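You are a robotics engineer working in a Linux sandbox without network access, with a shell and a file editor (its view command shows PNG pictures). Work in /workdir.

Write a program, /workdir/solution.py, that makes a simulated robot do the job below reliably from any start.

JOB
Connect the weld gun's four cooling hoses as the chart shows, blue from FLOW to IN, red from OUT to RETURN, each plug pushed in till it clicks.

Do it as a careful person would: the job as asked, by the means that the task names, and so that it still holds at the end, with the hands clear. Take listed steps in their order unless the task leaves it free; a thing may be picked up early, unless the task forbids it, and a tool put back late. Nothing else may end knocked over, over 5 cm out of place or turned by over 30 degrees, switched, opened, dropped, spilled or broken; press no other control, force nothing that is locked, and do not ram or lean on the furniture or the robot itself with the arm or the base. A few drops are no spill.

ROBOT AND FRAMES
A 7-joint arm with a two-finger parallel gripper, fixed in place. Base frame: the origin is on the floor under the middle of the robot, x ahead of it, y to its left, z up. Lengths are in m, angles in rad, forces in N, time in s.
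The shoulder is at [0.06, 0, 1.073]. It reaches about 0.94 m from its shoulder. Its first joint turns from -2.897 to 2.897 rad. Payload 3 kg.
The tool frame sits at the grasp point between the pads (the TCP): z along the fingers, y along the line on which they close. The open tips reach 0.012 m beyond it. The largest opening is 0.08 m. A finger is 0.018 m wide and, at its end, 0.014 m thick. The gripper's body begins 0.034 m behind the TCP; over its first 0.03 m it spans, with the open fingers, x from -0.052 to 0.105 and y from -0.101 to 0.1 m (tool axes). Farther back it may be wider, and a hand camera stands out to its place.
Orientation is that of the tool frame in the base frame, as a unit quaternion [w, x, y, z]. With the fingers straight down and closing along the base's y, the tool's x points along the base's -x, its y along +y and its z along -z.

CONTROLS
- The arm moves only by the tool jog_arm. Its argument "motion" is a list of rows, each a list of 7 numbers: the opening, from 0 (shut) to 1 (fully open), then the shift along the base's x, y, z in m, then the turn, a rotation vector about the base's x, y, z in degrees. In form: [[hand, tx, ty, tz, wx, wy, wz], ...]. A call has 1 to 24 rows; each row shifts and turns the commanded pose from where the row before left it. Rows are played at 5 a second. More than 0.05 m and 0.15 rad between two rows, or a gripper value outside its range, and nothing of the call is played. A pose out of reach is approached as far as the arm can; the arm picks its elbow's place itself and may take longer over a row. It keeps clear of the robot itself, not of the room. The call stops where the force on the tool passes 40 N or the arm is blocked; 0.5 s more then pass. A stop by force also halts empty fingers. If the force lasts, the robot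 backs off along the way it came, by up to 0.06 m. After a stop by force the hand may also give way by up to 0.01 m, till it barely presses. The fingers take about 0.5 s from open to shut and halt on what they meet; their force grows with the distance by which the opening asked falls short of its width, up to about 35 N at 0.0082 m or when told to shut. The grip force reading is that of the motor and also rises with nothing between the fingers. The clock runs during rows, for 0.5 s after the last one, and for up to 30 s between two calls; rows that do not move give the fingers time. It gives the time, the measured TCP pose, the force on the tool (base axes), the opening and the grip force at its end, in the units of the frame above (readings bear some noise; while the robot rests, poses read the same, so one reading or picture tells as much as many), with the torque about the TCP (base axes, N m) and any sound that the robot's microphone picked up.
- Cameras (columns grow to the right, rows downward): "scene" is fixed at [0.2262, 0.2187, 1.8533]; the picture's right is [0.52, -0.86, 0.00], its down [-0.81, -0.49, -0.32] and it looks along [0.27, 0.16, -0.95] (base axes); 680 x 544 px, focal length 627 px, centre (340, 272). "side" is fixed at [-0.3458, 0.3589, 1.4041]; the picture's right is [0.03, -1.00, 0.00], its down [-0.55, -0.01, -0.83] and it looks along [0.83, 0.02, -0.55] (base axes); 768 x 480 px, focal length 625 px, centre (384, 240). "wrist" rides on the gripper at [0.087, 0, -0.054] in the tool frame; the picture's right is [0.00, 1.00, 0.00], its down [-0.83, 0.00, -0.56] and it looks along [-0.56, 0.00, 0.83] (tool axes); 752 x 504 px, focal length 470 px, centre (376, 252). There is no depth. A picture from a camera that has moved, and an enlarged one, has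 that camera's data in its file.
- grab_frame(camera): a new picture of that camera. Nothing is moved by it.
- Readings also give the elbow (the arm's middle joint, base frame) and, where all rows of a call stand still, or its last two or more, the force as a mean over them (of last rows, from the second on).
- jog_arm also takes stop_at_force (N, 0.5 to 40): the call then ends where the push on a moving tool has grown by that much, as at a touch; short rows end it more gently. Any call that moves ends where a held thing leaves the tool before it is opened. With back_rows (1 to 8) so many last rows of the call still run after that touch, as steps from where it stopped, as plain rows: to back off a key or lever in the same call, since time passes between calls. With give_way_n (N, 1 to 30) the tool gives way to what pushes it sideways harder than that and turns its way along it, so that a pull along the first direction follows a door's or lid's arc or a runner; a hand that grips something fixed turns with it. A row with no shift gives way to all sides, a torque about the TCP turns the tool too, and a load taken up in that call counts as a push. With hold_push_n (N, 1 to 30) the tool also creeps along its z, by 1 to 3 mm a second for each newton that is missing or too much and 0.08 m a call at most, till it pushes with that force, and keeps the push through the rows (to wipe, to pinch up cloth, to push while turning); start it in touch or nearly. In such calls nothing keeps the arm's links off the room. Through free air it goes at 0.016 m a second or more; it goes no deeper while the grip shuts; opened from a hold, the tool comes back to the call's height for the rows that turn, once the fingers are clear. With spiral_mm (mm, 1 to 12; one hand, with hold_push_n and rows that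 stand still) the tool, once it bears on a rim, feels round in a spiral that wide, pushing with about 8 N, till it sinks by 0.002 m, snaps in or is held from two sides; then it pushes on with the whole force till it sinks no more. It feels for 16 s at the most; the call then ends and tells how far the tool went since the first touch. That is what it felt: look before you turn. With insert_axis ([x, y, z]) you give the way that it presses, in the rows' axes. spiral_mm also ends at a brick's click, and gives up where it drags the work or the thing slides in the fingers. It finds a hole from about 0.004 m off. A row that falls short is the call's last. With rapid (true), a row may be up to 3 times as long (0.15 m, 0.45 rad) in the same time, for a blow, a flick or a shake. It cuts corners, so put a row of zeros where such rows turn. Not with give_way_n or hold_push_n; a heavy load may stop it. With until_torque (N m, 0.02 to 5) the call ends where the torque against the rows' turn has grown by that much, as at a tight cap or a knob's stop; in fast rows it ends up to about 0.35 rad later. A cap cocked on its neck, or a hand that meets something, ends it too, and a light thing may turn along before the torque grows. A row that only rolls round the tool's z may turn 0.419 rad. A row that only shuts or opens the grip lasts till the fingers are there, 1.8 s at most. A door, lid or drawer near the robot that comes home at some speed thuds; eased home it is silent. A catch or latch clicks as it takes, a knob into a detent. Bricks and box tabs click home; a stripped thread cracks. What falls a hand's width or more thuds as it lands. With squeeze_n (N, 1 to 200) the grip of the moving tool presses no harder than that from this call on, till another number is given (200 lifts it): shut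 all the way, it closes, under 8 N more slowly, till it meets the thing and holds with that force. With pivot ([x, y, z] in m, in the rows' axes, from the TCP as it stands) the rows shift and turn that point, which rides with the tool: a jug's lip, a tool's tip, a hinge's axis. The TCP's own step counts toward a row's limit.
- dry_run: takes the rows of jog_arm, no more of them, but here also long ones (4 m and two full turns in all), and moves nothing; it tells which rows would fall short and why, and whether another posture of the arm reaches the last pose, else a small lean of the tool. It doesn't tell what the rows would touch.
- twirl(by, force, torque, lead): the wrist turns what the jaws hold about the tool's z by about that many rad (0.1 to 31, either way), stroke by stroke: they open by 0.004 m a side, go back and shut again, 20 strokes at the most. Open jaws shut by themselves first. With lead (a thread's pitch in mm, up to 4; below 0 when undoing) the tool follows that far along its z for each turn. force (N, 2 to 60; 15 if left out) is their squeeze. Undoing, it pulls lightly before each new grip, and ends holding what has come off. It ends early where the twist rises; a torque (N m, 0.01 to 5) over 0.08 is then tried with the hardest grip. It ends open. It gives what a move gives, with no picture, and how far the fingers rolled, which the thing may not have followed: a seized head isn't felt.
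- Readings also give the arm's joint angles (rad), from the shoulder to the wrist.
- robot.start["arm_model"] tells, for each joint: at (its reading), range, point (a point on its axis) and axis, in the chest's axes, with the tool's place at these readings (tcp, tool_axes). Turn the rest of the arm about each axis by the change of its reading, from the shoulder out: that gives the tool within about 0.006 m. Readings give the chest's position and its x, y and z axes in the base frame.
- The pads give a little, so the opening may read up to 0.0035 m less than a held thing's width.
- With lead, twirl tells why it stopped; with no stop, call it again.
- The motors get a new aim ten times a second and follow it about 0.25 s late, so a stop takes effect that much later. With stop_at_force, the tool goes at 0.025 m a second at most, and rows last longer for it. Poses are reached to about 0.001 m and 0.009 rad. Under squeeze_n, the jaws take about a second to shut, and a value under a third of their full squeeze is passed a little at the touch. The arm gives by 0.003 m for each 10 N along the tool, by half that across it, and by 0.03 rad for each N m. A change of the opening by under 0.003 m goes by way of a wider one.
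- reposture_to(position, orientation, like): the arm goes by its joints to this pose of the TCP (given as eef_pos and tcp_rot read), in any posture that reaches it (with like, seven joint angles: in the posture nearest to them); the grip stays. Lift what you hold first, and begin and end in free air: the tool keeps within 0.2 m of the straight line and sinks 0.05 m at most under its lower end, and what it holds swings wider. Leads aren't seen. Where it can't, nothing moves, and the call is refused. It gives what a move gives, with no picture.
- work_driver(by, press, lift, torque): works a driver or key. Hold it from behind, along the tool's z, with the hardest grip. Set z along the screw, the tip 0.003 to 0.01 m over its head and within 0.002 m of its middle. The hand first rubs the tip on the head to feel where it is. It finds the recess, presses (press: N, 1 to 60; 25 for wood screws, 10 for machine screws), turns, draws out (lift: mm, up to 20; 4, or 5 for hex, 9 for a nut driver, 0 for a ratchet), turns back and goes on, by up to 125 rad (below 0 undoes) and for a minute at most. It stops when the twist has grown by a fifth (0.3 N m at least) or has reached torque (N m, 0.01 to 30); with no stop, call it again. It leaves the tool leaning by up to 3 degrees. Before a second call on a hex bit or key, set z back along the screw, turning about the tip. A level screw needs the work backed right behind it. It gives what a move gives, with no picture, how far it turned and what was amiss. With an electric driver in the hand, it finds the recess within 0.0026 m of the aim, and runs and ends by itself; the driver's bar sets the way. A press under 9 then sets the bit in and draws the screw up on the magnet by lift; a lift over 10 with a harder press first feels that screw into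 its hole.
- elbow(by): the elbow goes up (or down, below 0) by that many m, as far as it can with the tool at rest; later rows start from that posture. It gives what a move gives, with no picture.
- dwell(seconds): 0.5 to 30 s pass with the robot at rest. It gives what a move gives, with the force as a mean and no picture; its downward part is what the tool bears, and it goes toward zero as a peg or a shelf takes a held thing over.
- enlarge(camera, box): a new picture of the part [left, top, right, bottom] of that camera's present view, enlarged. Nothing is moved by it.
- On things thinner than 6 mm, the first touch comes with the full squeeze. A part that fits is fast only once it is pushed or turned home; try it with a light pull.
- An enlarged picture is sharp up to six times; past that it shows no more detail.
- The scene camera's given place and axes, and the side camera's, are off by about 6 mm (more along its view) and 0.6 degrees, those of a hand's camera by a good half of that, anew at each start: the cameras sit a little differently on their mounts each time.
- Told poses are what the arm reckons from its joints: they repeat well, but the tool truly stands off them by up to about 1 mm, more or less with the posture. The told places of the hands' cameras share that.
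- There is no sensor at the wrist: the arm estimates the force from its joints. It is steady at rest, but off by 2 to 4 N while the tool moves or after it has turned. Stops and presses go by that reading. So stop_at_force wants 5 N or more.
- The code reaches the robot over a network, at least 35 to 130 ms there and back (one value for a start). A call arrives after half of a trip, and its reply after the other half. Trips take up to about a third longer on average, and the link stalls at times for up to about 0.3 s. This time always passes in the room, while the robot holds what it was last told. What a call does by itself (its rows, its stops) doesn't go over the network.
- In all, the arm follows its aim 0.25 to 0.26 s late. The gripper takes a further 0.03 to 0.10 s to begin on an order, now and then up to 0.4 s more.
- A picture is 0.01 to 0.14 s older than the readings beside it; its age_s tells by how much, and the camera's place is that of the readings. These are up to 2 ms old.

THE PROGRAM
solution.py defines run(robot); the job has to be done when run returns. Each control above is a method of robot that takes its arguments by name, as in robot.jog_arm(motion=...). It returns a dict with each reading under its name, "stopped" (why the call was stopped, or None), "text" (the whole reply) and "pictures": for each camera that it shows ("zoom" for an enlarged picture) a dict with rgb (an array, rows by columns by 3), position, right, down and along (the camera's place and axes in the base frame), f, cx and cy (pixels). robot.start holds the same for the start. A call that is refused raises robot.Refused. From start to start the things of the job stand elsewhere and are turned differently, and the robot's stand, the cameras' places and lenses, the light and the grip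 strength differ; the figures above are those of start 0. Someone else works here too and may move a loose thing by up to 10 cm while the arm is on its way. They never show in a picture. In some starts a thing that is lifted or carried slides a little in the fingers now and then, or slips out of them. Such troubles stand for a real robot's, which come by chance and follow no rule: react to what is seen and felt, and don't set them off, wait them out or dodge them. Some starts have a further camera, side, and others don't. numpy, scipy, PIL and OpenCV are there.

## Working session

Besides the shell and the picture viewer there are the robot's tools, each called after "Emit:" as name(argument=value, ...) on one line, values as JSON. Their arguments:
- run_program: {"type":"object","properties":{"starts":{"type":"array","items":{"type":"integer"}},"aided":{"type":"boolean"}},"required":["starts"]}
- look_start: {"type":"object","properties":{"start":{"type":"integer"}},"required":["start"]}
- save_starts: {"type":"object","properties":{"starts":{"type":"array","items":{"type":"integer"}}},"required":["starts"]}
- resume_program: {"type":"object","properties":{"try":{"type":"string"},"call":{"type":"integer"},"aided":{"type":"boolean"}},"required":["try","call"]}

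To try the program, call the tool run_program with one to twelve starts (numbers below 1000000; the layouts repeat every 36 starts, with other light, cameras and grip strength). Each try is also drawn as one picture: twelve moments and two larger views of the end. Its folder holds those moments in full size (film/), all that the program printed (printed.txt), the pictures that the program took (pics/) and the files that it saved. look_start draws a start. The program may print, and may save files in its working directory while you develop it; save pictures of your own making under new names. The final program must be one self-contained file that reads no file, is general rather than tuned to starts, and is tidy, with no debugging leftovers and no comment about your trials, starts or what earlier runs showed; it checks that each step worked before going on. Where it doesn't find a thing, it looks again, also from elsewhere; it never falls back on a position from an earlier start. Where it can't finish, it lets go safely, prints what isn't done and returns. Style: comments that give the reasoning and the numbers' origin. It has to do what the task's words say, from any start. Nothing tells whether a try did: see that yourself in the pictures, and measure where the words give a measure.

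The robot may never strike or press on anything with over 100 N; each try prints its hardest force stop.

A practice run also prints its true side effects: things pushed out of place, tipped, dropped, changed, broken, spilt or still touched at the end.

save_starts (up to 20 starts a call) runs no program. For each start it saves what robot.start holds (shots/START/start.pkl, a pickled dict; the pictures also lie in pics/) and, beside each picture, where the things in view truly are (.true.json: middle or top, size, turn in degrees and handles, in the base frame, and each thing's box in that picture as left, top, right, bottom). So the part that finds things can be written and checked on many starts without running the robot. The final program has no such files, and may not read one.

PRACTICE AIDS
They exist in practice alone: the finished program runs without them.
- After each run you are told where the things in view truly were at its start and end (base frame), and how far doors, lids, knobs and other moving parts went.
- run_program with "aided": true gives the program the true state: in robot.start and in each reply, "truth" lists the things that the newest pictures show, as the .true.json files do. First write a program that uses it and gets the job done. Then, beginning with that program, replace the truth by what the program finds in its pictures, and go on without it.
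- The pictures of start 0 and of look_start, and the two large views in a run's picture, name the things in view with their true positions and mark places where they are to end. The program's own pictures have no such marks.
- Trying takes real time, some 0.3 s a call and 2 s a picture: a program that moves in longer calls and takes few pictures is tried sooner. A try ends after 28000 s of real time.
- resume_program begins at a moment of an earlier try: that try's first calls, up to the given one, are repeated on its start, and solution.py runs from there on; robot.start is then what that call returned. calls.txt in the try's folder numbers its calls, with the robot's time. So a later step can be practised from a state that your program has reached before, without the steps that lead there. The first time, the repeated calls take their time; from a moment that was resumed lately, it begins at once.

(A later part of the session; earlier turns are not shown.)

Emit:
run_program(starts=[21,22,31,32,33,34,35,36])

```text
start 21: the program ran to its end; ended at 465 s after 270 calls; force stops 0; side effects: none; picture: runs/034_start21/film.png
truly, at the start (base frame, m): blue hose middle [0.25, 0.474, 0.744]; blue hose plug middle [0.139, 0.62, 0.748], turned -138.0 degrees; blue hose plug middle [0.376, 0.347, 0.748], turned -138.0 degrees; red hose middle [0.32, 0.441, 0.744]; red hose plug middle [0.192, 0.568, 0.748], turned -138.0 degrees; red hose plug middle [0.423, 0.289, 0.748], turned -140.0 degrees; blue hose middle [0.68, 0.157, 0.744]; blue hose plug middle [0.556, 0.288, 0.748], turned -136.0 degrees; blue hose plug middle [0.804, 0.025, 0.748], turned -136.0 degrees; red hose middle [0.601, 0.069, 0.744]; red hose plug middle [0.46,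 0.182, 0.748], turned -128.0 degrees; red hose plug middle [0.742, -0.046, 0.748], turned -128.0 degrees
truly, at the end (base frame, m): blue hose middle [0.508, 0.467, 0.91]; blue hose plug middle [0.486, 0.547, 0.831], turned 151.0 degrees; blue hose plug middle [0.554, 0.393, 0.809], turned 95.0 degrees; red hose middle [0.535, 0.484, 0.909]; red hose plug middle [0.443, 0.504, 0.831], turned 124.0 degrees; red hose plug middle [0.6, 0.438, 0.809], turned 128.0 degrees; blue hose middle [0.645, 0.332, 0.906]; blue hose plug middle [0.605, 0.342, 0.809], turned -142.0 degrees; blue hose plug middle [0.705, 0.285, 0.815], turned 42.0 degrees; red hose middle [0.688, 0.328, 0.901]; red hose plug middle [0.65, 0.387, 0.809], turned -132.0 degrees; red hose plug middle [0.745, 0.245, 0.815], turned 121.0 degrees
all four hoses are connected

start 22: the program ran to its end; ended at 509 s after 293 calls; force stops 0; side effects: none; picture: runs/034_start22/film.png
truly, at the start (base frame, m): blue hose middle [0.239, 0.646, 0.744]; blue hose plug middle [0.099, 0.761, 0.748], turned -129.0 degrees; blue hose plug middle [0.378, 0.53, 0.748], turned 50.0 degrees; red hose middle [0.349, 0.594, 0.744]; red hose plug middle [0.259, 0.752, 0.748], turned -140.0 degrees; red hose plug middle [0.469, 0.456, 0.748], turned -144.0 degrees; blue hose middle [0.568, 0.282, 0.744]; blue hose plug middle [0.432, 0.4, 0.748], turned -130.0 degrees; blue hose plug middle [0.704, 0.162, 0.748], turned -130.0 degrees; red hose middle [0.559, 0.183, 0.744]; red hose plug middle [0.452, 0.329, 0.748], turned -143.0 degrees; red hose plug middle [0.665, 0.036, 0.748], turned -143.0 degrees
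truly, at the end (base frame, m): blue hose middle [0.628, 0.406, 0.904]; blue hose plug middle [0.57, 0.448, 0.809], turned -69.0 degrees; blue hose plug middle [0.669, 0.391, 0.815], turned 98.0 degrees; red hose middle [0.676, 0.436, 0.904]; red hose plug middle [0.71, 0.351, 0.815], turned -70.0 degrees; red hose plug middle [0.615, 0.494, 0.809], turned 36.0 degrees; blue hose middle [0.484, 0.582, 0.911]; blue hose plug middle [0.45, 0.653, 0.831], turned 168.0 degrees; blue hose plug middle [0.519, 0.499, 0.809], turned 96.0 degrees; red hose middle [0.484, 0.586, 0.909]; red hose plug middle [0.408, 0.61, 0.831], turned 153.0 degrees; red hose plug middle [0.564, 0.544, 0.809], turned 73.0 degrees
all four hoses are connected

start 31: the program ran to its end; ended at 561 s after 324 calls; force stops 0; side effects: none; picture: runs/034_start31/film.png
truly, at the start (base frame, m): blue hose middle [0.119, 0.474, 0.744]; blue hose plug middle [-0.01, 0.601, 0.748], turned -134.0 degrees; blue hose plug middle [0.247, 0.345, 0.748], turned -134.0 degrees; red hose middle [0.201, 0.523, 0.744]; red hose plug middle [0.048, 0.619, 0.748], turned -121.0 degrees; red hose plug middle [0.354, 0.425, 0.748], turned -121.0 degrees; blue hose middle [0.585, 0.222, 0.744]; blue hose plug middle [0.437, 0.327, 0.748], turned -125.0 degrees; blue hose plug middle [0.732, 0.116, 0.748], turned -125.0 degrees; red hose middle [0.516, 0.177, 0.744]; red hose plug middle [0.368, 0.282, 0.748], turned -125.0 degrees; red hose plug middle [0.663, 0.071, 0.748], turned -125.0 degrees
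truly, at the end (base frame, m): blue hose middle [0.377, 0.541, 0.91]; blue hose plug middle [0.344, 0.618, 0.831], turned 105.0 degrees; blue hose plug middle [0.413, 0.464, 0.809], turned 99.0 degrees; red hose middle [0.548, 0.406, 0.898]; red hose plug middle [0.509, 0.458, 0.809], turned -113.0 degrees; red hose plug middle [0.603, 0.316, 0.815], turned 111.0 degrees; blue hose middle [0.507, 0.397, 0.908]; blue hose plug middle [0.563, 0.356, 0.815], turned 171.0 degrees; blue hose plug middle [0.464, 0.413, 0.809], turned 40.0 degrees; red hose middle [0.385, 0.542, 0.909]; red hose plug middle [0.302, 0.575, 0.831], turned 154.0 degrees; red hose plug middle [0.458, 0.509, 0.809], turned 126.0 degrees; hose chart middle [0.665, 0.52, 0.873], turned -42.0 degrees
draw [383 -60   4] [-215.    0. -215.] [ 357 -166   12] [-222.    0. -222.] 0.0 0.41712479788139467
trying again: the arm couldn't follow its way
all four hoses are connected

start 32: the program ran to its end; ended at 1934 s after 932 calls; force stops 0; side effects: none; picture: runs/034_start32/film.png
truly, at the start (base frame, m): blue hose middle [0.225, 0.602, 0.744]; blue hose plug middle [0.105, 0.738, 0.748], turned -138.0 degrees; blue hose plug middle [0.344, 0.466, 0.748], turned -138.0 degrees; red hose middle [0.281, 0.642, 0.744]; red hose plug middle [0.144, 0.761, 0.748], turned -130.0 degrees; red hose plug middle [0.416, 0.522, 0.748], turned -130.0 degrees; blue hose middle [0.671, 0.309, 0.744]; blue hose plug middle [0.529, 0.422, 0.748], turned -128.0 degrees; blue hose plug middle [0.811, 0.194, 0.748], turned -128.0 degrees; red hose middle [0.579, 0.29, 0.744]; red hose plug middle [0.463, 0.428, 0.748], turned -139.0 degrees; red hose plug middle [0.695, 0.15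, 0.748], turned -139.0 degrees
truly, at the end (base frame, m): blue hose middle [0.482, 0.661, 0.909]; blue hose plug middle [0.451, 0.723, 0.832], turned -124.0 degrees; blue hose plug middle [0.519, 0.57, 0.809], turned 85.0 degrees; red hose middle [0.483, 0.685, 0.852]; red hose plug middle [0.408, 0.681, 0.831], turned 162.0 degrees; red hose plug middle [0.564, 0.615, 0.809], turned 57.0 degrees; blue hose middle [0.61, 0.509, 0.906]; blue hose plug middle [0.57, 0.519, 0.809], turned -149.0 degrees; blue hose plug middle [0.67, 0.462, 0.815], turned 46.0 degrees; red hose middle [0.654, 0.505, 0.901]; red hose plug middle [0.615, 0.564, 0.809], turned -141.0 degrees; red hose plug middle [0.709, 0.422, 0.815], turned 121.0 degrees
trying again: no plug shows squarely between the pads
trying again: no plug shows squarely between the pads
trying again: the plug didn't click into transformer IN
draw [-210 -182   33] [-135.   40. -135.] [-222 -188   49] [-185.   40. -185.] 40.0 1.1540684743097835
trying again: the plug didn't click into transformer IN
trying again: the plug didn't click into transformer IN
trying again: no plug shows squarely between the pads
all four hoses are connected

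start 33: the program ran to its end; ended at 518 s after 288 calls; force stops 0; side effects: none; picture: runs/034_start33/film.png
truly, at the start (base frame, m): blue hose middle [0.319, 0.586, 0.744]; blue hose plug middle [0.173, 0.693, 0.748], turned -126.0 degrees; blue hose plug middle [0.464, 0.477, 0.748], turned -126.0 degrees; red hose middle [0.377, 0.542, 0.746]; red hose plug middle [0.269, 0.688, 0.748], turned 38.0 degrees; red hose plug middle [0.487, 0.397, 0.748], turned -143.0 degrees; blue hose middle [0.713, 0.176, 0.744]; blue hose plug middle [0.583, 0.301, 0.748], turned -133.0 degrees; blue hose plug middle [0.843, 0.049, 0.748], turned -133.0 degrees; red hose middle [0.641, 0.111, 0.744]; red hose plug middle [0.494, 0.217, 0.748], turned -125.0 degrees; red hose plug middle [0.786, 0.003, 0.748], turned -125.0 degrees
truly, at the end (base frame, m): blue hose middle [0.647, 0.407, 0.906]; blue hose plug middle [0.605, 0.413, 0.809], turned -131.0 degrees; blue hose plug middle [0.705, 0.355, 0.815], turned 62.0 degrees; red hose middle [0.687, 0.4, 0.9]; red hose plug middle [0.745, 0.316, 0.815], turned -81.0 degrees; red hose plug middle [0.65, 0.458, 0.809], turned 42.0 degrees; blue hose middle [0.52, 0.541, 0.912]; blue hose plug middle [0.486, 0.617, 0.831], turned 135.0 degrees; blue hose plug middle [0.554, 0.464, 0.809], turned 98.0 degrees; red hose middle [0.522, 0.544, 0.91]; red hose plug middle [0.443, 0.575, 0.831], turned 160.0 degrees; red hose plug middle [0.6, 0.509, 0.809], turned 107.0 degrees
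free wrist [0.356, 0.724, 0.349, 2.128, 0.182, -0.546, -0.379]
all four hoses are connected

start 34: the program ran to its end; ended at 590 s after 348 calls; force stops 0; side effects: none; picture: runs/034_start34/film.png
truly, at the start (base frame, m): blue hose middle [0.244, 0.462, 0.744]; blue hose plug middle [0.11, 0.583, 0.748], turned -131.0 degrees; blue hose plug middle [0.378, 0.339, 0.748], turned -132.0 degrees; red hose middle [0.382, 0.56, 0.744]; red hose plug middle [0.26, 0.694, 0.748], turned -137.0 degrees; red hose plug middle [0.503, 0.426, 0.748], turned -137.0 degrees; blue hose middle [0.643, 0.218, 0.744]; blue hose plug middle [0.511, 0.342, 0.748], turned -133.0 degrees; blue hose plug middle [0.774, 0.093, 0.748], turned -133.0 degrees; red hose middle [0.683, 0.118, 0.744]; red hose plug middle [0.551, 0.241, 0.748], turned -133.0 degrees; red hose plug middle [0.815, -0.007, 0.748], turned -133.0 degrees
truly, at the end (base frame, m): blue hose middle [0.646, 0.401, 0.907]; blue hose plug middle [0.705, 0.355, 0.815], turned -161.0 degrees; blue hose plug middle [0.605, 0.413, 0.809], turned 35.0 degrees; red hose middle [0.518, 0.548, 0.911]; red hose plug middle [0.443, 0.575, 0.831], turned 162.0 degrees; red hose plug middle [0.6, 0.509, 0.809], turned 56.0 degrees; blue hose middle [0.519, 0.54, 0.913]; blue hose plug middle [0.486, 0.617, 0.831], turned 131.0 degrees; blue hose plug middle [0.554, 0.464, 0.809], turned 90.0 degrees; red hose middle [0.691, 0.4, 0.901]; red hose plug middle [0.65, 0.458, 0.809], turned -156.0 degrees; red hose plug middle [0.745, 0.316, 0.815], turned 106.0 degrees
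trying again: the plug sits in the hand so that it can't be seated
trying again: the plug sits in the hand so that it can't be seated
all four hoses are connected

start 35: the program ran to its end; ended at 812 s after 416 calls; force stops 0; side effects: none; picture: runs/034_start35/film.png
truly, at the start (base frame, m): blue hose middle [0.33, 0.476, 0.744]; blue hose plug middle [0.204, 0.606, 0.748], turned -135.0 degrees; blue hose plug middle [0.456, 0.345, 0.748], turned -135.0 degrees; red hose middle [0.464, 0.545, 0.744]; red hose plug middle [0.343, 0.679, 0.748], turned -137.0 degrees; red hose plug middle [0.584, 0.409, 0.748], turned -137.0 degrees; blue hose middle [0.72, 0.227, 0.744]; blue hose plug middle [0.571, 0.328, 0.748], turned -123.0 degrees; blue hose plug middle [0.869, 0.123, 0.748], turned -124.0 degrees; red hose middle [0.702, 0.167, 0.744]; red hose plug middle [0.547, 0.262, 0.748], turned -121.0 degrees; red hose plug middle [0.855, 0.071, 0.748], turned -121.0 degrees
truly, at the end (base frame, m): blue hose middle [0.552, 0.581, 0.911]; blue hose plug middle [0.521, 0.653, 0.831], turned 142.0 degrees; blue hose plug middle [0.589, 0.499, 0.81], turned 95.0 degrees; red hose middle [0.723, 0.438, 0.9]; red hose plug middle [0.78, 0.351, 0.815], turned -84.0 degrees; red hose plug middle [0.686, 0.493, 0.809], turned 62.0 degrees; blue hose middle [0.681, 0.436, 0.907]; blue hose plug middle [0.64, 0.448, 0.809], turned -135.0 degrees; blue hose plug middle [0.74, 0.391, 0.815], turned 18.0 degrees; red hose middle [0.56, 0.581, 0.91]; red hose plug middle [0.479, 0.611, 0.831], turned 152.0 degrees; red hose plug middle [0.635, 0.544, 0.809], turned 103.0 degrees
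free wrist [0.499, 1.265, 0.152, 0.738, -2.351, -0.572, 1.862]
trying again: the arm couldn't follow its way
draw [-327  -88    4] [-208.    0. -208.] [-386 -169   12] [-213.    0. -213.] 0.0 1.967909049284136
trying again: the hand met something on its way down
trying again: the hand met something on its way down
trying again: the hand met something on its way down
draw [  90 -154   35] [-93.  38. -93.] [  81 -213   50] [-165.   38. -165.] 37.72069063753725 1.07401723137079
all four hoses are connected

start 36: the program ran to its end; ended at 498 s after 282 calls; force stops 0; side effects: none; picture: runs/034_start36/film.png
truly, at the start (base frame, m): blue hose middle [0.295, 0.593, 0.744]; blue hose plug middle [0.206, 0.751, 0.748], turned -150.0 degrees; blue hose plug middle [0.383, 0.435, 0.748], turned -150.0 degrees; red hose middle [0.359, 0.609, 0.744]; red hose plug middle [0.271, 0.767, 0.748], turned -150.0 degrees; red hose plug middle [0.446, 0.45, 0.748], turned -150.0 degrees; blue hose middle [0.645, 0.28, 0.744]; blue hose plug middle [0.498, 0.385, 0.748], turned -125.0 degrees; blue hose plug middle [0.791, 0.173, 0.748], turned -125.0 degrees; red hose middle [0.692, 0.141, 0.744]; red hose plug middle [0.582, 0.284, 0.748], turned -142.0 degrees; red hose plug middle [0.8, -0.004, 0.748], turned -142.0 degrees
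truly, at the end (base frame, m): blue hose middle [0.681, 0.435, 0.907]; blue hose plug middle [0.74, 0.391, 0.815], turned -162.0 degrees; blue hose plug middle [0.64, 0.448, 0.809], turned 35.0 degrees; red hose middle [0.726, 0.439, 0.9]; red hose plug middle [0.686, 0.494, 0.809], turned -140.0 degrees; red hose plug middle [0.78, 0.351, 0.815], turned 92.0 degrees; blue hose middle [0.556, 0.58, 0.911]; blue hose plug middle [0.521, 0.653, 0.831], turned 126.0 degrees; blue hose plug middle [0.59, 0.499, 0.809], turned 89.0 degrees; red hose middle [0.56, 0.58, 0.91]; red hose plug middle [0.479, 0.61, 0.831], turned 149.0 degrees; red hose plug middle [0.635, 0.544, 0.809], turned 106.0 degrees
all four hoses are connected
```

```bash
cd /workdir && cat > dev/sum.sh <<'E'
#!/bin/bash
cd /workdir
for d in runs/$1_*; do echo -n "${d#runs/} y:"; grep -o ' y [-0-9.]*' $d/log.txt | awk '{s+=$2;n++} END{printf "%.2f ", s/n}'; grep SEAT $d/log.txt | sed 's/.*\] \[\([-0-9.]*\), \([-0-9.]*\), \([-0-9.]*\)\] \[.*/\1 \2 \3/' | awk '{printf "%.1f/%.0f ", sqrt($1*$1+$2*$2)*1000,-$3*1000}'; echo " oor $(grep -c 'out of reach' $d/log.txt) dry $(grep -c ' dry ' $d/log.txt) looks $(grep -c '  look' $d/log.txt)"; done
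E
chmod +x dev/sum.sh; R=$(ls runs | tail -1 | cut -c1-3); grep -h survey runs/${R}_*/log.txt; dev/sum.sh $R
```

```text
 survey [0.6015 0.3908 0.7405] -135.0 [-0.2  1.1 -4.7 -1.3  1.9 -0.   0.1 -0.9  0.7 -0.5  4.2  0.2 -0.4] 7 [-0.04 -0.03]
 survey [0.5663 0.4965 0.7404] -135.0 [ 2.5 -2.   0.6  4.4  0.2 -5.3  0.   0.3  0.9 -0.4  2.7 -1.9 -0.2] 9 [-0.01  0.04]
 survey [0.461  0.4608 0.7402] -135.1 [-0.9 -0.3 -1.6  3.9  3.5  3.6 -0.   0.5  0.2  0.  -0.9 -0.1 -0.1] 7 [-0.02  0.02]
 survey [0.5672 0.5673 0.7399] -135.0 [ 1.9  2.3  4.2  1.7 -6.5 -1.8  0.   0.  -0.1 -0.1 -0.2 -0.2 -0. ] 10 [-0.01 -0.  ]
 survey [0.6025 0.4611 0.7403] -135.0 [ 1.  -2.5 -3.8  5.3 -2.8  2.3 -0.  -0.1 -0.1  0.4 -0.  -0.1  0.4] 10 [0.06 0.05]
 survey [0.6027 0.4608 0.7407] -135.0 [-1.3  1.   1.6 -0.8  1.3  5.9 -0.   0.8  1.6  0.8  0.4  0.4  0.1] 8 [0.08 0.05]
 survey [0.637  0.4969 0.7402] -135.0 [-1.4 -0.8  4.2  3.1  2.5 -0.4 -0.   0.2 -0.1 -0.1 -0.   0.8 -0.4] 10 [0.01 0.02]
 survey [0.638  0.4965 0.7403] -135.0 [-0.3 -2.7 -1.3 -1.5 -0.7 -0.3  0.  -0.1  0.1 -0.1  0.2  0.1 -0.1] 10 [-0.01  0.02]
034_start21 y:0.04 0.0/6 0.4/9 0.4/9 0.5/6 0.4/6 0.3/6 0.6/6 0.4/6  oor 1 dry 0 looks 9
034_start22 y:-0.11 0.6/9 0.5/6 0.6/6 1.3/6 0.3/6 0.5/6 0.4/9 0.4/6  oor 1 dry 8 looks 10
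034_start31 y:-0.14 0.3/10 0.2/7 0.3/7 0.3/7 0.1/9 0.4/9 0.7/7 0.4/9  oor 7 dry 16 looks 12
034_start32 y:0.71 0.1/6 0.1/7 0.2/7 0.1/6 0.1/7 4.1/4 6.3/4 5.7/4 3.3/4 5.9/5 3.3/13 4.3/12 4.0/11 3.8/10 3.2/10 2.8/12 0.5/7 0.1/6  oor 5 dry 0 looks 37
034_start33 y:0.08 0.1/7 0.2/6 0.6/6 0.3/9 0.1/7 1.9/14 1.2/6 0.4/6  oor 0 dry 0 looks 11
034_start34 y:-0.48 0.3/9 0.2/6 0.4/6 0.1/6 0.2/7 0.2/9 0.2/7 0.3/6  oor 0 dry 24 looks 13
034_start35 y:0.68 0.7/6 0.9/6 0.5/6 0.5/6 1.7/5 0.3/6 0.2/6 0.2/6  oor 6 dry 0 looks 18
034_start36 y:-0.39 0.7/6 0.5/6 0.5/7 1.3/6 0.3/6 0.2/6 0.3/6 0.5/6  oor 1 dry 0 looks 11
```

```bash
cd /workdir && wc -l src/*.py && cat dev/build.sh && cat src/10_geometry.py src/20_view.py src/30_sockets.py
```

```text
  130 src/10_geometry.py
   83 src/20_view.py
  105 src/30_sockets.py
  132 src/40_plugs.py
   21 src/42_hold.py
  138 src/45_hoses.py
  125 src/50_arm.py
  100 src/60_bench.py
  148 src/65_eyes.py
  216 src/68_plan.py
  255 src/70_job.py
 1453 total
#!/bin/bash
# build.sh [final]
cd /workdir
if [ "$1" = final ]; then cat src/*.py | grep -v '#DEV' > solution.py; else cat src/*.py dev/hooks.py > solution.py; fi
python3 -c "import solution" && wc -l solution.py
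import contextlib
import itertools
import re

import cv2
import numpy as np
from scipy import ndimage
from scipy.optimize import least_squares
from scipy.spatial.transform import Rotation

# ---------------------------------------------------------------- dimensions
# From the robot's description.
SHOULDER = np.array([0.06, 0.0, 1.073])
FULL_OPENING, MOST_ROWS = 0.08, 24
LENS = np.array([0.087, 0.0, -0.054])                 # hand camera, tool frame
LENS_AXES = np.array([[0.0, 1.0, 0.0], [-0.8269, 0.0, -0.5623], [-0.5623, 0.0, 0.8269]]).T
# The arm's foot, 0.333 under the shoulder, is about level with the bench. This only
# serves the first look; after it the bench's height follows from the sockets.
FOOT_LEVEL = SHOULDER[2] - 0.333

# Parts, measured in triangulated close-ups. A plug's place is the middle of the face
# of its brass collar, which meets the socket's top when the plug is home. Along its
# axis the nipple runs from 0 to NIPPLE, the collar back to -COLLAR, the coloured
# sleeve on to -PLUG_BACK.
PLUG_RADIUS, HOSE_RADIUS = 0.008, 0.003
NIPPLE, COLLAR, PLUG_BACK = 0.0145, 0.0075, 0.032
SLEEVE_STEPS = ((0.0078, 0.029), (0.0055, PLUG_BACK), (HOSE_RADIUS, 1.0))   # radius, reach
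HOSE_LENGTH = 0.335                                   # between the backs of its plugs
SOCKET_RADIUS, BAND = 0.011, 0.003                    # its coloured band begins that far down
MANIFOLD_PITCH = (0.072, 0.064)                       # port 1 to port 2, FLOW to RETURN
SOCKET_HEIGHT = {"FLOW": 0.061, "RETURN": 0.061, "transformer": 0.083, "gun": 0.067}

# The grip. At a slant near 45 degrees one grip both takes a lying plug and stands it
# upright, with the hand clear of the bench, and the camera sees the plug from the side.
SLANTS = (42.0, 35.0)
GRIP_BACK = 0.021                                     # the pads take the sleeve's middle
DEEPEST, SHALLOWEST = 0.004, 0.0095                   # the TCP's distance from the plug's axis
OPEN = 0.030                                          # 7 mm to spare on each side of a plug
ON_PLUG, ON_HOSE = (0.0125, 0.0175), (0.001, 0.009)   # what the opening reads; the pads give
TOUCH, SNAG = 7, 12                                   # N; the force is off by up to 4 in a move
PUSH = 22                                             # N; a plug goes home at about 13

# Heights over the bench. A connected hose arches to about 0.23.
TRAVEL = 0.33                                         # the empty hand
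CRANE = 0.27                                          # a plug whose other end hangs free
SWING = 0.19                                          # a plug whose other end is seated
HOVER, LIFT = 0.10, 0.05                              # off a plug, before and after gripping
POISE = 0.032                                         # a plug over its socket, for measuring
HANG_REACH = 0.13                                     # from a held plug to its hose's hanging end
FREE_REACH = 0.22                                     # from a socket to where that end is left

# What the chart shows, in the order of work. The hand is wide and comes from the front,
# so the RETURN row at the back is done first, and of each hose first the end that won't
# be in the way of the other.
CHART = (("red", "transformer OUT", "RETURN 1"), ("red", "gun OUT", "RETURN 2"),
         ("blue", "FLOW 1", "transformer IN"), ("blue", "FLOW 2", "gun IN"))

UP = np.array([0.0, 0.0, 1.0])


class Trouble(Exception):
    """A step didn't work; the message says what was seen or felt."""


class OutOfReach(Trouble):
    """The arm couldn't follow a move."""


# ------------------------------------------------------------------ geometry
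def unit(v):
    v = np.asarray(v, float)
    return v / np.linalg.norm(v, axis=-1, keepdims=True)


def norm(v):
    return np.linalg.norm(v, axis=-1)


def level(degrees):
    """The level unit vector of that bearing."""
    return np.array([np.cos(np.radians(degrees)), np.sin(np.radians(degrees)), 0.0])


def bearing(v):
    return float(np.degrees(np.arctan2(v[1], v[0])))


def wrap(degrees):
    return (degrees + 180.0) % 360.0 - 180.0


def turn(axis, degrees):
    return Rotation.from_rotvec(unit(axis) * np.radians(degrees)).as_matrix()


def rotvec(matrix):
    return Rotation.from_matrix(matrix).as_rotvec()


def angle(a, b):
    return float(np.degrees(np.arccos(np.clip(unit(a) @ unit(b), -1, 1))))


def at_height(point, z):
    return np.array([point[0], point[1], z])


def ramp(x, low, high):
    return np.clip((x - low) / (high - low), 0.0, 1.0)


def joint_lines(model, reading):
    """The joints' axes and a point on each, in the base frame, at this reading."""
    turned, shift = np.array(reading["chest axes"], float).T, np.array(reading["chest position"], float)
    axes, points = [], []
    for axis, point, change in zip(model["axis"], model["point"],
                                   np.subtract(reading["joint angles"], model["at"])):
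        axes.append(turned @ axis)
        points.append(turned @ point + shift)
        step = turn(axes[-1], np.degrees(change))
        turned, shift = step @ turned, step @ (shift - points[-1]) + points[-1]
    return np.array([axes, points])


def corrected(place, axes, lines, offsets):
    """The true pose for a told one, if the joints stand off their readings by these offsets."""
    return (place + offsets @ np.cross(lines[0], place - lines[1]),
            Rotation.from_rotvec(offsets @ lines[0]).as_matrix() @ axes)


# ------------------------------------------------------------------ pictures
def log_chroma(rgb):
    """log(R/G), log(G/B) and log G. The ratios don't change with brightness; the
    blur and the offset keep the grain of dark pixels out of them."""
    logs = np.log(cv2.GaussianBlur(np.asarray(rgb, np.float32), (0, 0), 0.6) + 8.0)
    return logs[..., 0] - logs[..., 1], logs[..., 1] - logs[..., 2], logs[..., 1]


def colour_cast(rgb):
    """A camera's cast, from a picture that the bench top (0.06, 0.17) mostly fills."""
    a, b, light = log_chroma(rgb)
    lit = light > np.percentile(light, 70) - 0.4
    return float(np.median(a[lit]) - 0.06), float(np.median(b[lit]) - 0.17)


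class View:
    """A picture, its camera and maps (0 to 1) of how red, blue and brass it is.

    In log chroma the parts lie at: blue (-0.5, -0.35), red (0.9, 0.2), brass
    (0.12, 0.5), copper (0.5, 0.5), bench (0.06, 0.17). The ramps run between these.
    """

    def __init__(self, picture, cast=(0.0, 0.0), calibration=np.zeros(13)):
        self.f = picture["f"]
        self.centre = np.array([picture["cx"], picture["cy"]]) - 0.5   # of pixel indices
        self.told_place = np.array(picture["position"], float)
        self.told_axes = np.array([picture["right"], picture["down"], picture["along"]], float).T
        self.lines = picture.get("joint lines", np.zeros((2, 7, 3)))
        self.calibrate(calibration)
        self.rgb = picture["rgb"]
        a, b, _ = log_chroma(self.rgb)
        a, b = a - np.float32(cast[0]), b - np.float32(cast[1])
        self.yellow = b - np.abs(a - 0.1)
        self.maps = {"blue": ramp(-a - b, 0.05, 0.55), "red": ramp(a - b, 0.14, 0.5),
                     "brass": ramp(self.yellow, 0.2, 0.38), "seen": np.ones_like(a)}

    def calibrate(self, calibration):
        """Corrects the told camera: a shift and a turn in its own axes, then 7 joint offsets."""
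        place, axes = corrected(self.told_place, self.told_axes, self.lines, calibration[6:])
        self.place = place + axes @ calibration[:3]
        self.axes = axes @ Rotation.from_rotvec(calibration[3:6]).as_matrix()

    def pixels(self, points):
        local = (points - self.place) @ self.axes
        return self.centre + self.f * local[..., :2] / np.maximum(local[..., 2:], 1e-3)

    def rays(self, pixels):
        slopes = (np.asarray(pixels, float) - self.centre) / self.f
        return unit(slopes @ self.axes[:, :2].T + self.axes[:, 2])

    def on_level(self, pixels, z):
        rays = self.rays(pixels)
        return self.place + rays * (z - self.place[2]) / np.minimum(rays[..., 2:], -0.02)

    def hide(self, corners):
        """Marks what a convex thing with these corners covers as not seen."""
        cv2.fillConvexPoly(self.maps["seen"], cv2.convexHull(self.pixels(corners).astype(np.int32)), 0.0)

    def sample(self, image, points):
        """The image (or the map of that name) where these points show; 0 outside."""
        image = self.maps[image] if isinstance(image, str) else image
        uv = self.pixels(points)
        return ndimage.map_coordinates(image, [uv[..., 1].ravel(), uv[..., 0].ravel()],
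                                       order=1).reshape(uv.shape[:-1])


def hose_strip(view):
    """Rough middle and facing of the strip of bench where the hoses lie, or None."""
    kernel = np.ones((21, 21), np.uint8)              # drops wide red or blue things
    thin = sum(cv2.morphologyEx(view.maps[c], cv2.MORPH_TOPHAT, kernel) for c in ("red", "blue"))
    points = view.on_level(np.argwhere(thin > 0.8)[:, ::-1], FOOT_LEVEL)
    points = points[norm((points - SHOULDER)[:, :2]) < 0.9]
    cells = np.unique(np.round(points / 0.015), axis=0) * 0.015
    if len(cells) < 25:                               # less than one hose
        return None
    _, facing, offset = max((np.sum(np.abs(cells @ level(a) - o) < 0.07), a, o)
                            for a in range(-180, 180, 3) for o in np.arange(0.25, 0.9, 0.02))
    ahead, right = level(facing), level(facing - 90)
    cells = cells[np.abs(cells @ ahead - offset) < 0.07]
    middle = ahead * np.mean(cells @ ahead) + right * np.mean(np.percentile(cells @ right, [3, 97]))
    return at_height(middle, FOOT_LEVEL), facing


# ------------------------------------------------------------------- sockets
def socket_marks(view, z):
    """Empty sockets in a view, as (pixel of the bore, colour of the band).

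    The view is redrawn from above at about the sockets' height z, where a socket's
    top is a brass ring (radii 5 to 10 mm) round a bore that isn't brass.
    """
    cell = 0.001
    middle = view.on_level(view.centre, z)
    steps = np.arange(-0.36, 0.36, cell)
    grid = middle + np.stack([*np.meshgrid(steps, steps), np.zeros((len(steps),) * 2)], -1)
    yellow = np.minimum(view.sample(view.yellow, grid), 0.45)
    dy, dx = np.mgrid[-9:10, -9:10] * cell
    radius, sector = np.hypot(dx, dy), np.floor(np.arctan2(dy, dx) / np.pi * 3) % 6

    def mean_over(part):
        return cv2.filter2D(yellow, -1, (part / part.sum()).astype(np.float32))

    ring = (radius > 0.006) & (radius < 0.0083)
    weakest = np.min([mean_over(ring & (sector == k)) for k in range(6)], axis=0)
    score = np.minimum(weakest - 0.1, weakest - mean_over(radius < 0.003))
    marks = []
    for i, j in np.argwhere((score > 0.12) & (score == ndimage.maximum_filter(score, 15))):
        bore = grid[i, j]
        # The bore's middle, to a fraction of a pixel: the centroid of what isn't brass.
        disc = np.stack([dx, dy, 0 * dx], -1)[radius < 0.009] * 0.75
        for _ in range(5):
            weight = 1 - ramp(view.sample(view.yellow, bore + disc), 0.4 * weakest[i, j], 0.85 * weakest[i, j])
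            bore = bore + weight @ disc / (weight.sum() + 1e-6)
        # The band is 4 to 14 mm under the top; look at the side that faces the camera.
        facing = bearing(view.place - bore)
        band = np.array([bore + SOCKET_RADIUS * level(facing + a) - UP * down
                         for a in (-35, 0, 35) for down in (0.007, 0.009, 0.011)])
        share, colour = max((view.sample(c, band).mean(), c) for c in ("red", "blue"))
        marks.append((view.pixels(bore), colour if share > 0.4 else None))
    return marks


def name_sockets(marks):
    """Names the eight sockets among rough sightings (point, colour), or returns None.

    The manifold is the rectangle with two blue FLOW and two red RETURN sockets. Seen
    from FLOW's side, as the chart is drawn, its ports 1 and the transformer are on the
    left, its ports 2 and the gun arm on the right. On both units IN is blue, OUT red.
    """
    groups = []
    for point, colour in marks:
        near = [g for g in groups if g[0] == colour and norm(np.mean(g[1], 0) - point) < 0.022]
        if near:
            near[0][1].append(point)
        elif colour:
            groups.append((colour, [point]))
    blue, red = ([np.mean(g[1], 0) for g in groups if g[0] == c] for c in ("blue", "red"))
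    for flow1, flow2 in itertools.permutations(blue, 2):
        if abs(norm(flow2 - flow1) - MANIFOLD_PITCH[0]) > 0.008 or len(red) < 4:
            continue
        right = unit(flow2 - flow1)
        ahead = np.cross(UP, right)
        found = {"FLOW 1": flow1, "FLOW 2": flow2}
        for port in "12":
            wanted = found["FLOW " + port] + ahead * MANIFOLD_PITCH[1]
            found.update({"RETURN " + port: p for p in red if norm(p - wanted) < 0.012})
        middle = (flow1 + flow2 + ahead * MANIFOLD_PITCH[1]) / 2
        for inlet, outlet in itertools.product(blue, red):
            side = ((inlet + outlet) / 2 - middle) @ right
            if 0.04 < norm(inlet - outlet) < 0.08 and abs(side) > 0.1:
                unit_name, way = ("gun", right) if side > 0 else ("transformer", -ahead)
                if angle(outlet - inlet, way) < 30:
                    found[unit_name + " IN"], found[unit_name + " OUT"] = inlet, outlet
        if len(found) == 8:
            return found
    return None


def adjust(sightings, rough):
    """Fits the sockets, the hand camera's mounting and the joints' offsets to all (view, marks).

    Views from several bearings and postures separate them. Returns the sockets, the
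    calibration (see View) and the least number of views that agree on any one socket.
    """
    # The mounting is told to about 4 mm and 0.35 degrees; 1 mm at the tool is 2 mrad a joint.
    spread = np.repeat([0.004, 0.006, 0.002], [3, 3, 7])
    calibration, places = np.zeros(13), np.array(list(rough.values()))
    for gate in (0.02, 0.003):                        # m; the second round drops strays
        matches = []
        for view, marks in sightings:
            view.calibrate(calibration)
            pixels = np.reshape([pixel for pixel, _ in marks], (-1, 2))
            misses = norm(np.cross(places - view.place, view.rays(pixels)[:, None]))
            near = misses.min(1) < gate
            matches.append((view, misses.argmin(1)[near], pixels[near]))

        def errors(x, begin=places, matches=matches):
            out = [x[:13] / spread, (x[13:] - begin.ravel()) / 0.05]
            for view, which, pixels in matches:
                view.calibrate(x[:13])
                out.append((view.pixels(x[13:].reshape(-1, 3)[which]) - pixels).ravel() / 0.25)   # px
            return np.concatenate(out)

        fit = least_squares(errors, np.r_[calibration, places.ravel()], loss="soft_l1", x_scale=0.001).x
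        calibration, places = fit[:13], fit[13:].reshape(-1, 3)
    support = np.bincount(np.concatenate([which for _, which, _ in matches]), minlength=len(places)).min()
    return dict(zip(rough, places)), calibration, support
```

```bash
cd /workdir && cat src/40_plugs.py src/42_hold.py src/45_hoses.py
```

```text
# --------------------------------------------------------------------- plugs
class Plug:
    """A plug's colour, place (see above), the way its tip points, and how well it showed."""

    def __init__(self, colour, place, way, socket=None):
        self.colour, self.place, self.way, self.socket = colour, place, way, socket
        self.score, self.hose, self.mate = 1.0, np.empty((0, 3)), None

    def along(self, distance):
        return self.place + np.multiply.outer(distance, self.way)


def plug_score(view, colour, place, way):
    """How much like a plug (up to 1) each of these poses looks in a view.

    A plug is twice as thick as its hose, and ends in brass. Two hoses side by side
    lack the brass, a socket's band the length.
    """
    side = unit(np.cross(way, view.place - place) + 1e-9)
    near = np.cross(side, way)

    def mean(name, spots):
        t, s, n = np.array(spots).T[..., None]
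        points = place[..., None, :] + t * way[..., None, :] + s * side[..., None, :] + n * near[..., None, :]
        return view.sample(name, points).mean(-1)

    sleeve = mean(colour, [(t, s, n) for t in (-0.0105, -0.018, -0.0255)
                           for s, n in ((-0.0058, 0.0055), (0, 0.008), (0.0058, 0.0055))])
    collar = mean("brass", [(-0.004, s, 0.007) for s in (-0.0045, 0, 0.0045)])
    flanks = mean(colour, [(t, s, 0) for t in (-0.012, -0.026) for s in (-0.011, 0.011)])
    hose = mean(colour, [(-0.036, 0, HOSE_RADIUS), (-0.041, 0, HOSE_RADIUS)])
    return sleeve ** 2 * (0.3 + 0.7 * np.minimum(collar * 1.5, 1)) * (1 - 0.5 * flanks) * (0.6 + 0.4 * hose)


def judge(views, colour, place, way):
    """Mean score in the views that have the whole plug in frame, and which these are."""
    framed = np.array([v.sample("seen", place) * v.sample("seen", place - way * 0.04) > 0.99 for v in views])
    scores = np.array([plug_score(v, colour, place, way) for v in views])
    # A pose must be borne out by more than one view, and the more the better.
    return (scores * framed).sum(0) / (np.maximum(framed.sum(0), 2) + 0.25), framed


def fit_plug(views, plug, bench_z):
    """Fits the outline of the sleeve and of the hose's root to the colour maps."""
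    other = "red" if plug.colour == "blue" else "blue"
    across = unit(np.cross(plug.way, UP + 1e-3))
    turns = np.array([across, np.cross(plug.way, across)])
    patches = []
    for view in views:
        ends = view.pixels(plug.along(np.array([-0.004, -0.032])))
        reach = view.f * 0.013 / norm(plug.place - view.place)
        low = np.maximum(ends.min(0) - reach, 0).astype(int)
        high = np.minimum(ends.max(0) + reach, view.yellow.shape[::-1]).astype(int)
        uv = np.mgrid[low[0]:high[0], low[1]:high[1]].reshape(2, -1).T
        span = ends[1] - ends[0]
        share = np.clip((uv - ends[0]) @ span / (span @ span + 1e-9), 0, 1)
        uv = uv[norm(uv - ends[0] - share[:, None] * span) < reach]
        uv = uv[view.maps[other][uv[:, 1], uv[:, 0]] < 0.5]       # another hose may hide it
        patches.append((view, view.rays(uv), view.maps[plug.colour][uv[:, 1], uv[:, 0]]))

    def pose(x):
        return plug.place + x[:3], unit(plug.way + x[3:] @ turns)

    def errors(x):
        place, way = pose(x)
        # One view tells the distance poorly; then it counts that a plug rests on the bench,
        # and never in it.
        lowest = min(place[2] + way[2] * NIPPLE - 0.002, place[2] - way[2] * 0.02 - PLUG_RADIUS)
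        out = [[(lowest - bench_z) / 0.01, min(lowest + 0.0015 - bench_z, 0) / 0.0001], x[3:] / 0.3]
        for view, rays, seen in patches:
            # For each ray: its distance from the axis, and where along the axis it passes.
            offset, cos = view.place - place, rays @ way
            sin = np.sqrt(np.maximum(1 - cos ** 2, 0.02))
            miss = np.abs(rays @ np.cross(way, offset)) / sin
            passes = (offset @ way - cos * (rays @ offset)) / sin ** 2

            def run(radius):
                """How far along the axis a ray goes from that radius to where it passes."""
                return np.sqrt(np.maximum(radius ** 2 - miss ** 2, 0)) * cos / sin

            depth = np.max([np.minimum(radius - miss, sin * (passes + np.abs(run(radius)) + back))
                            for radius, back in SLEEVE_STEPS], axis=0)
            depth = np.minimum(depth, sin * (run(PLUG_RADIUS) - passes - COLLAR))
            out.append(0.5 + 0.5 * np.tanh(depth * view.f / norm(offset)) - seen)
        return np.concatenate(out)

    fit = least_squares(errors, np.zeros(5), x_scale=[0.001] * 3 + [0.05] * 2, loss="soft_l1",
                        f_scale=0.5, max_nfev=30)
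    return Plug(plug.colour, *pose(fit.x))


def find_plugs(views, colour, bench_z, seated):
    """The plugs of one colour, besides the seated ones, that two or more views show."""
    heights = bench_z + np.array([8, 15, 22, 29, 37, 46, 56, 67, 79, 92, 106, 122, 140]) / 1000
    ways = np.array([level(a) * np.cos(dip) - UP * np.sin(dip)
                     for a in range(0, 360, 15) for dip in np.radians([-20, 0, 25, 50, 75])])

    plugs = list(seated)
    for view in views:
        # Seeds are the thickest places of the colour's area.
        thickness = cv2.distanceTransform((view.maps[colour] > 0.5).astype(np.uint8), cv2.DIST_L2, 5)
        peaks = np.argwhere((thickness > 3) & (thickness == ndimage.maximum_filter(thickness, 9)))
        tried = []
        for row, column in sorted(peaks, key=lambda p: -thickness[p[0], p[1]]):
            pixel, size = np.array([column, row]), thickness[row, column]
            middles = np.array([view.on_level(pixel, z) for z in heights])
            radii = size * ((middles - view.place) @ view.axes[:, 2]) / view.f
            middles = np.array([m for m, r in zip(middles, radii) if 0.006 < r < 0.0135])
            known = tried + [view.pixels(p.along(-0.02)) for p in plugs if p.score > 0.7]
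            if not len(middles) or any(norm(pixel - k) < 1.3 * size for k in known):
                continue
            tried.append(pixel)
            places = middles[:, None, None] + np.array([0.014, 0.02, 0.026])[:, None, None] * ways
            all_ways = np.broadcast_to(ways, places.shape).reshape(-1, 3)
            places = places.reshape(-1, 3)
            afloat = np.abs(places[:, 2] - bench_z - 0.01)        # breaks ties toward the bench
            best = np.argmax(judge(views, colour, places, all_ways)[0] - afloat - 0.03 * np.abs(all_ways[:, 2]))
            plug = Plug(colour, places[best], all_ways[best])
            for least in (0.3, 0.4):
                score, framed = judge(views, colour, plug.place, plug.way)
                if score > least:
                    plug = fit_plug([v for v, ok in zip(views, framed) if ok], plug, bench_z)
            plug.score = float(judge(views, colour, plug.place, plug.way)[0])
            if plug.score > 0.45:
                plugs.append(plug)
    kept = []
    for plug in sorted(plugs, key=lambda p: -p.score):
        if all(norm(plug.along(-0.02) - p.along(-0.02)) > 0.012 for p in kept):
            kept.append(plug)
    return [p for p in kept if not p.socket]


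class Hold:
    """How a plug sits in the hand: the slant of its axis from the tool's x toward the
    tool's z, in degrees, and its place in the tool frame."""

    def __init__(self, slant, shallow=0.0075, place=None):
        cos, sin, _ = level(slant)
        self.slant, self.way = slant, np.array([cos, 0.0, sin])
        self.toward_hand = np.array([sin, 0.0, -cos])
        self.place = self.way * GRIP_BACK - self.toward_hand * shallow if place is None else place

    def pose(self, stance):
        """The tool's pose that puts the plug at that place, its tip on that heading and
        dipping by that much. side is the hand's bearing once the plug is stood upright."""
        place, (heading, dip, side) = stance[:3], stance[3:]
        lean = turn(level(heading - 90), 90 - dip)
        way, toward_hand = lean @ -UP, lean @ level(side)
        axes = (np.array([way, toward_hand, np.cross(way, toward_hand)]).T
                @ np.array([self.way, self.toward_hand, np.cross(self.way, self.toward_hand)]))
        return place - axes @ self.place, axes


def trace_hose(views, plug, bench_z):
    """Points along the hose, from the back of this plug to the back of its other one.

    A beam search in space: each step may bend a little, and gains by how much of the
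    hose's colour the views show there. So it passes crossings and hidden stretches.
    """
    steps = 42
    # A hose is about 5 px wide in these views; a plug's wider patch counts for less.
    ridges = [np.maximum(1.5 * cv2.GaussianBlur(m, (0, 0), 1.3) - cv2.GaussianBlur(m, (0, 0), 5.0), 0)
              for m in (v.maps[plug.colour] for v in views)]
    bends = np.array([(0.0, 0.0)] + [size * level(a)[:2] for size in (0.15, 0.36) for a in range(0, 360, 45)])
    paths, ways, scores = plug.along(-PLUG_BACK)[None, None], -plug.way[None], np.zeros(1)
    for _ in range(steps):
        across = unit(np.cross(ways, UP + 1e-3))
        ahead = unit(ways[:, None] + bends @ np.stack([across, np.cross(ways, across)], 1))
        tips = paths[:, -1:] + ahead * HOSE_LENGTH / steps
        shown = sum(v.sample(r, tips) for v, r in zip(views, ridges))
        framed = sum(v.sample("seen", tips) for v in views)
        # Where one view alone leaves the height open, a hose is taken to sag to the bench.
        height = tips[..., 2] - bench_z
        unlikely = norm(bends) ** 2 + np.maximum(height, -200 * height)
        total = (scores[:, None] + (shown / (framed + 0.25)) ** 2 - unlikely).ravel()
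        order = np.argsort(-total)[:2000]
        # Keeping only the best path into each 2 mm cell keeps the beam wide.
        cells = np.round(tips.reshape(-1, 3)[order] / 0.002) @ [1, 1e4, 1e8]
        keep = order[np.sort(np.unique(cells, return_index=True)[1])[:300]]
        paths = np.concatenate([paths[keep // len(bends)], tips.reshape(-1, 1, 3)[keep]], 1)
        ways, scores = ahead.reshape(-1, 3)[keep], total[keep]
    return paths[0]


def pair_up(plugs):
    """Gives each plug its mate, the plug at its hose's other end. Pairs whose traces agree
    both ways come first; a trace may have strayed where its hose was hidden."""
    pairs = []
    for one, other in itertools.combinations(plugs, 2):
        misses = [norm(a.hose[-6:] - b.along(-PLUG_BACK)).min() for a, b in ((one, other), (other, one))]
        if one.colour == other.colour and min(misses) < 0.025:
            pairs.append((np.minimum(misses, 0.05).sum(), one, other))
    for _, one, other in sorted(pairs, key=lambda pair: pair[0]):
        if one.mate is None and other.mate is None:
            one.mate, other.mate = other, one
            good, poor = sorted((one, other), key=lambda p: norm(p.hose[-1] - p.mate.along(-PLUG_BACK)))
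            poor.hose = good.hose[::-1]


def plug_at_end(views, plug, bench_z):
    """The plug at the end of this one's traced hose, or None. Standing steeply, it hides
    its own collar and so scores 0.3 at most, too little to be found by itself."""
    found = []
    for k in (-4, -3, -2, -1):
        way = unit(plug.hose[k] - plug.hose[k - 3])
        end = fit_plug(views, Plug(plug.colour, plug.hose[k] + PLUG_BACK * way, way), bench_z)
        end.score = float(judge(views, end.colour, end.place, end.way)[0])
        end.hose = plug.hose[::-1]
        found.append(end)
    print("   at end", [round(p.score, 2) for p in found])  #DEV
    return max((p for p in found if p.score > 0.2), key=lambda p: p.score, default=None)


def sharpest(line, near):
    """Where a line of RGB pixels changes most, within 4 px of `near`. An edge in the colour
    maps lies too far to its darker side; this one doesn't."""
    change = norm(ndimage.gaussian_filter1d(line, 1.2, axis=0, order=1))
    spots = np.clip(near + np.arange(-4, 5), 0, len(line) - 1)
    return float(np.average(spots, weights=change[spots] ** 4 + 1e-9))


def proud_by(view, plug):
    """How far a seated plug stands out of its socket, or None where the view doesn't tell.

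    Home, the sleeve begins COLLAR over the socket's top, and the socket's band, of the
    same colour, BAND under it. Their distance apart needs no exact camera.
    """
    toward, cell = level(bearing(view.place - plug.place)), 0.0004
    heights, edges = np.arange(-0.006, 0.0121, cell), []
    for radius, usual, way in ((PLUG_RADIUS, COLLAR, 1), (SOCKET_RADIUS, -BAND, -1)):
        line = plug.place + radius * toward + np.outer(usual + way * heights, UP)
        strip = line + np.multiply.outer([-0.002, 0, 0.002], np.cross(UP, toward))[:, None]
        coloured = view.sample(plug.colour, strip).mean(0) > 0.5
        first = int(coloured.argmax())
        if first < 4 or not coloured[first:first + 12].all() or view.sample("brass", strip)[:, :first].max() < 0.5:
            return None
        pixels = np.stack([view.sample(view.rgb[..., c].astype(np.float32), strip).mean(0) for c in range(3)], -1)
        edges.append(heights[0] + cell * sharpest(pixels, first))
    return sum(edges)


def held_plug(view, colour, tcp, axes):
    """How a plug sits between the pads, from a close-up: a Hold, or None if none shows.

    The pads keep its axis in the tool's x-z plane. The seam between sleeve and collar
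    is a circle: its row gives the place, its bow the slant, and the collar's width
    gives the distance.
    """
    sleeve = view.maps[colour]
    column, half = int(view.pixels(tcp)[0]), view.f * PLUG_RADIUS / norm(tcp - view.place)
    span = int(0.6 * half)
    below, above = (ndimage.uniform_filter1d(m[:, column - span:column + span].mean(1), span)
                    for m in (sleeve, view.maps["brass"]))
    seam = np.minimum(above[:-span], below[span:] - below[:-span]) + 0.2 * below[span:]
    row = int(seam.argmax()) + span // 2
    if seam.max() < 0.5 or not span < row < len(sleeve) - span:
        return None
    column = int(ndimage.center_of_mass(sleeve[row:row + span, column - 2 * span:column + 2 * span])[1]
                 + column - 2 * span)
    columns = column + (np.linspace(-0.75, 0.75, 31) * half).astype(int)
    change = ndimage.gaussian_filter(sleeve - view.maps["brass"], 2.0, order=(1, 0))
    rows = row - span + change[row - span:row + span, columns].argmax(0)
    rows = [sharpest(view.rgb[:, c - 2:c + 3].mean(1), r) for c, r in zip(columns, rows)]
    rim = int(np.median(rows[:3] + rows[-3:]))
    collar = slice(max(rim - span, 0), max(rim - span // 3, 1))
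    # Nothing counts as less yellow than the bench, or a hose behind would make the best edge.
    rise = ndimage.gaussian_filter1d(np.clip(view.yellow[collar].mean(0), 0.13, 0.5), 1.5, order=1)
    _, left, right = max((rise[column + off - reach] - rise[column + reach], column + off - reach, column + reach)
                         for reach in range(int(0.8 * half), int(1.15 * half)) for off in range(-16, 17))
    left, right = (sharpest(view.rgb[collar].mean(0), edge) for edge in (left, right))
    on_seam = view.rays(np.c_[columns, rows])
    on_flanks = view.rays([(left, rim - span // 2), (right, rim - span // 2)])

    def errors(x):
        way, offset = axes @ Hold(x[3]).way, view.place - tcp - axes @ x[:3]
        flanks = np.abs(unit(np.cross(on_flanks, way)) @ offset) - PLUG_RADIUS
        # Where the seam's rays meet the plug's side, and how far along its axis that is.
        ray, eye = on_seam - np.outer(on_seam @ way, way), offset - way * (offset @ way)
        a, b = norm(ray) ** 2, ray @ eye
        length = (-b - np.sqrt(np.maximum(b ** 2 - a * (eye @ eye - PLUG_RADIUS ** 2), 0))) / a
        return np.r_[offset @ way + length * (on_seam @ way) + COLLAR, 3 * flanks] / 0.0001

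    usual = Hold(SLANTS[0])
    fit = least_squares(errors, np.r_[usual.place, usual.slant], x_scale=[0.001] * 3 + [3], loss="soft_l1")
    if np.median(np.abs(fit.fun)) > 1.5 or abs(fit.x[1]) > 0.004:
        return None
    hold = Hold(fit.x[3], place=fit.x[:3] * [1, 0, 1])
    hold.raw = fit.x, np.median(np.abs(fit.fun)), columns, rows, left, right, rim  #DEV
    return hold
```

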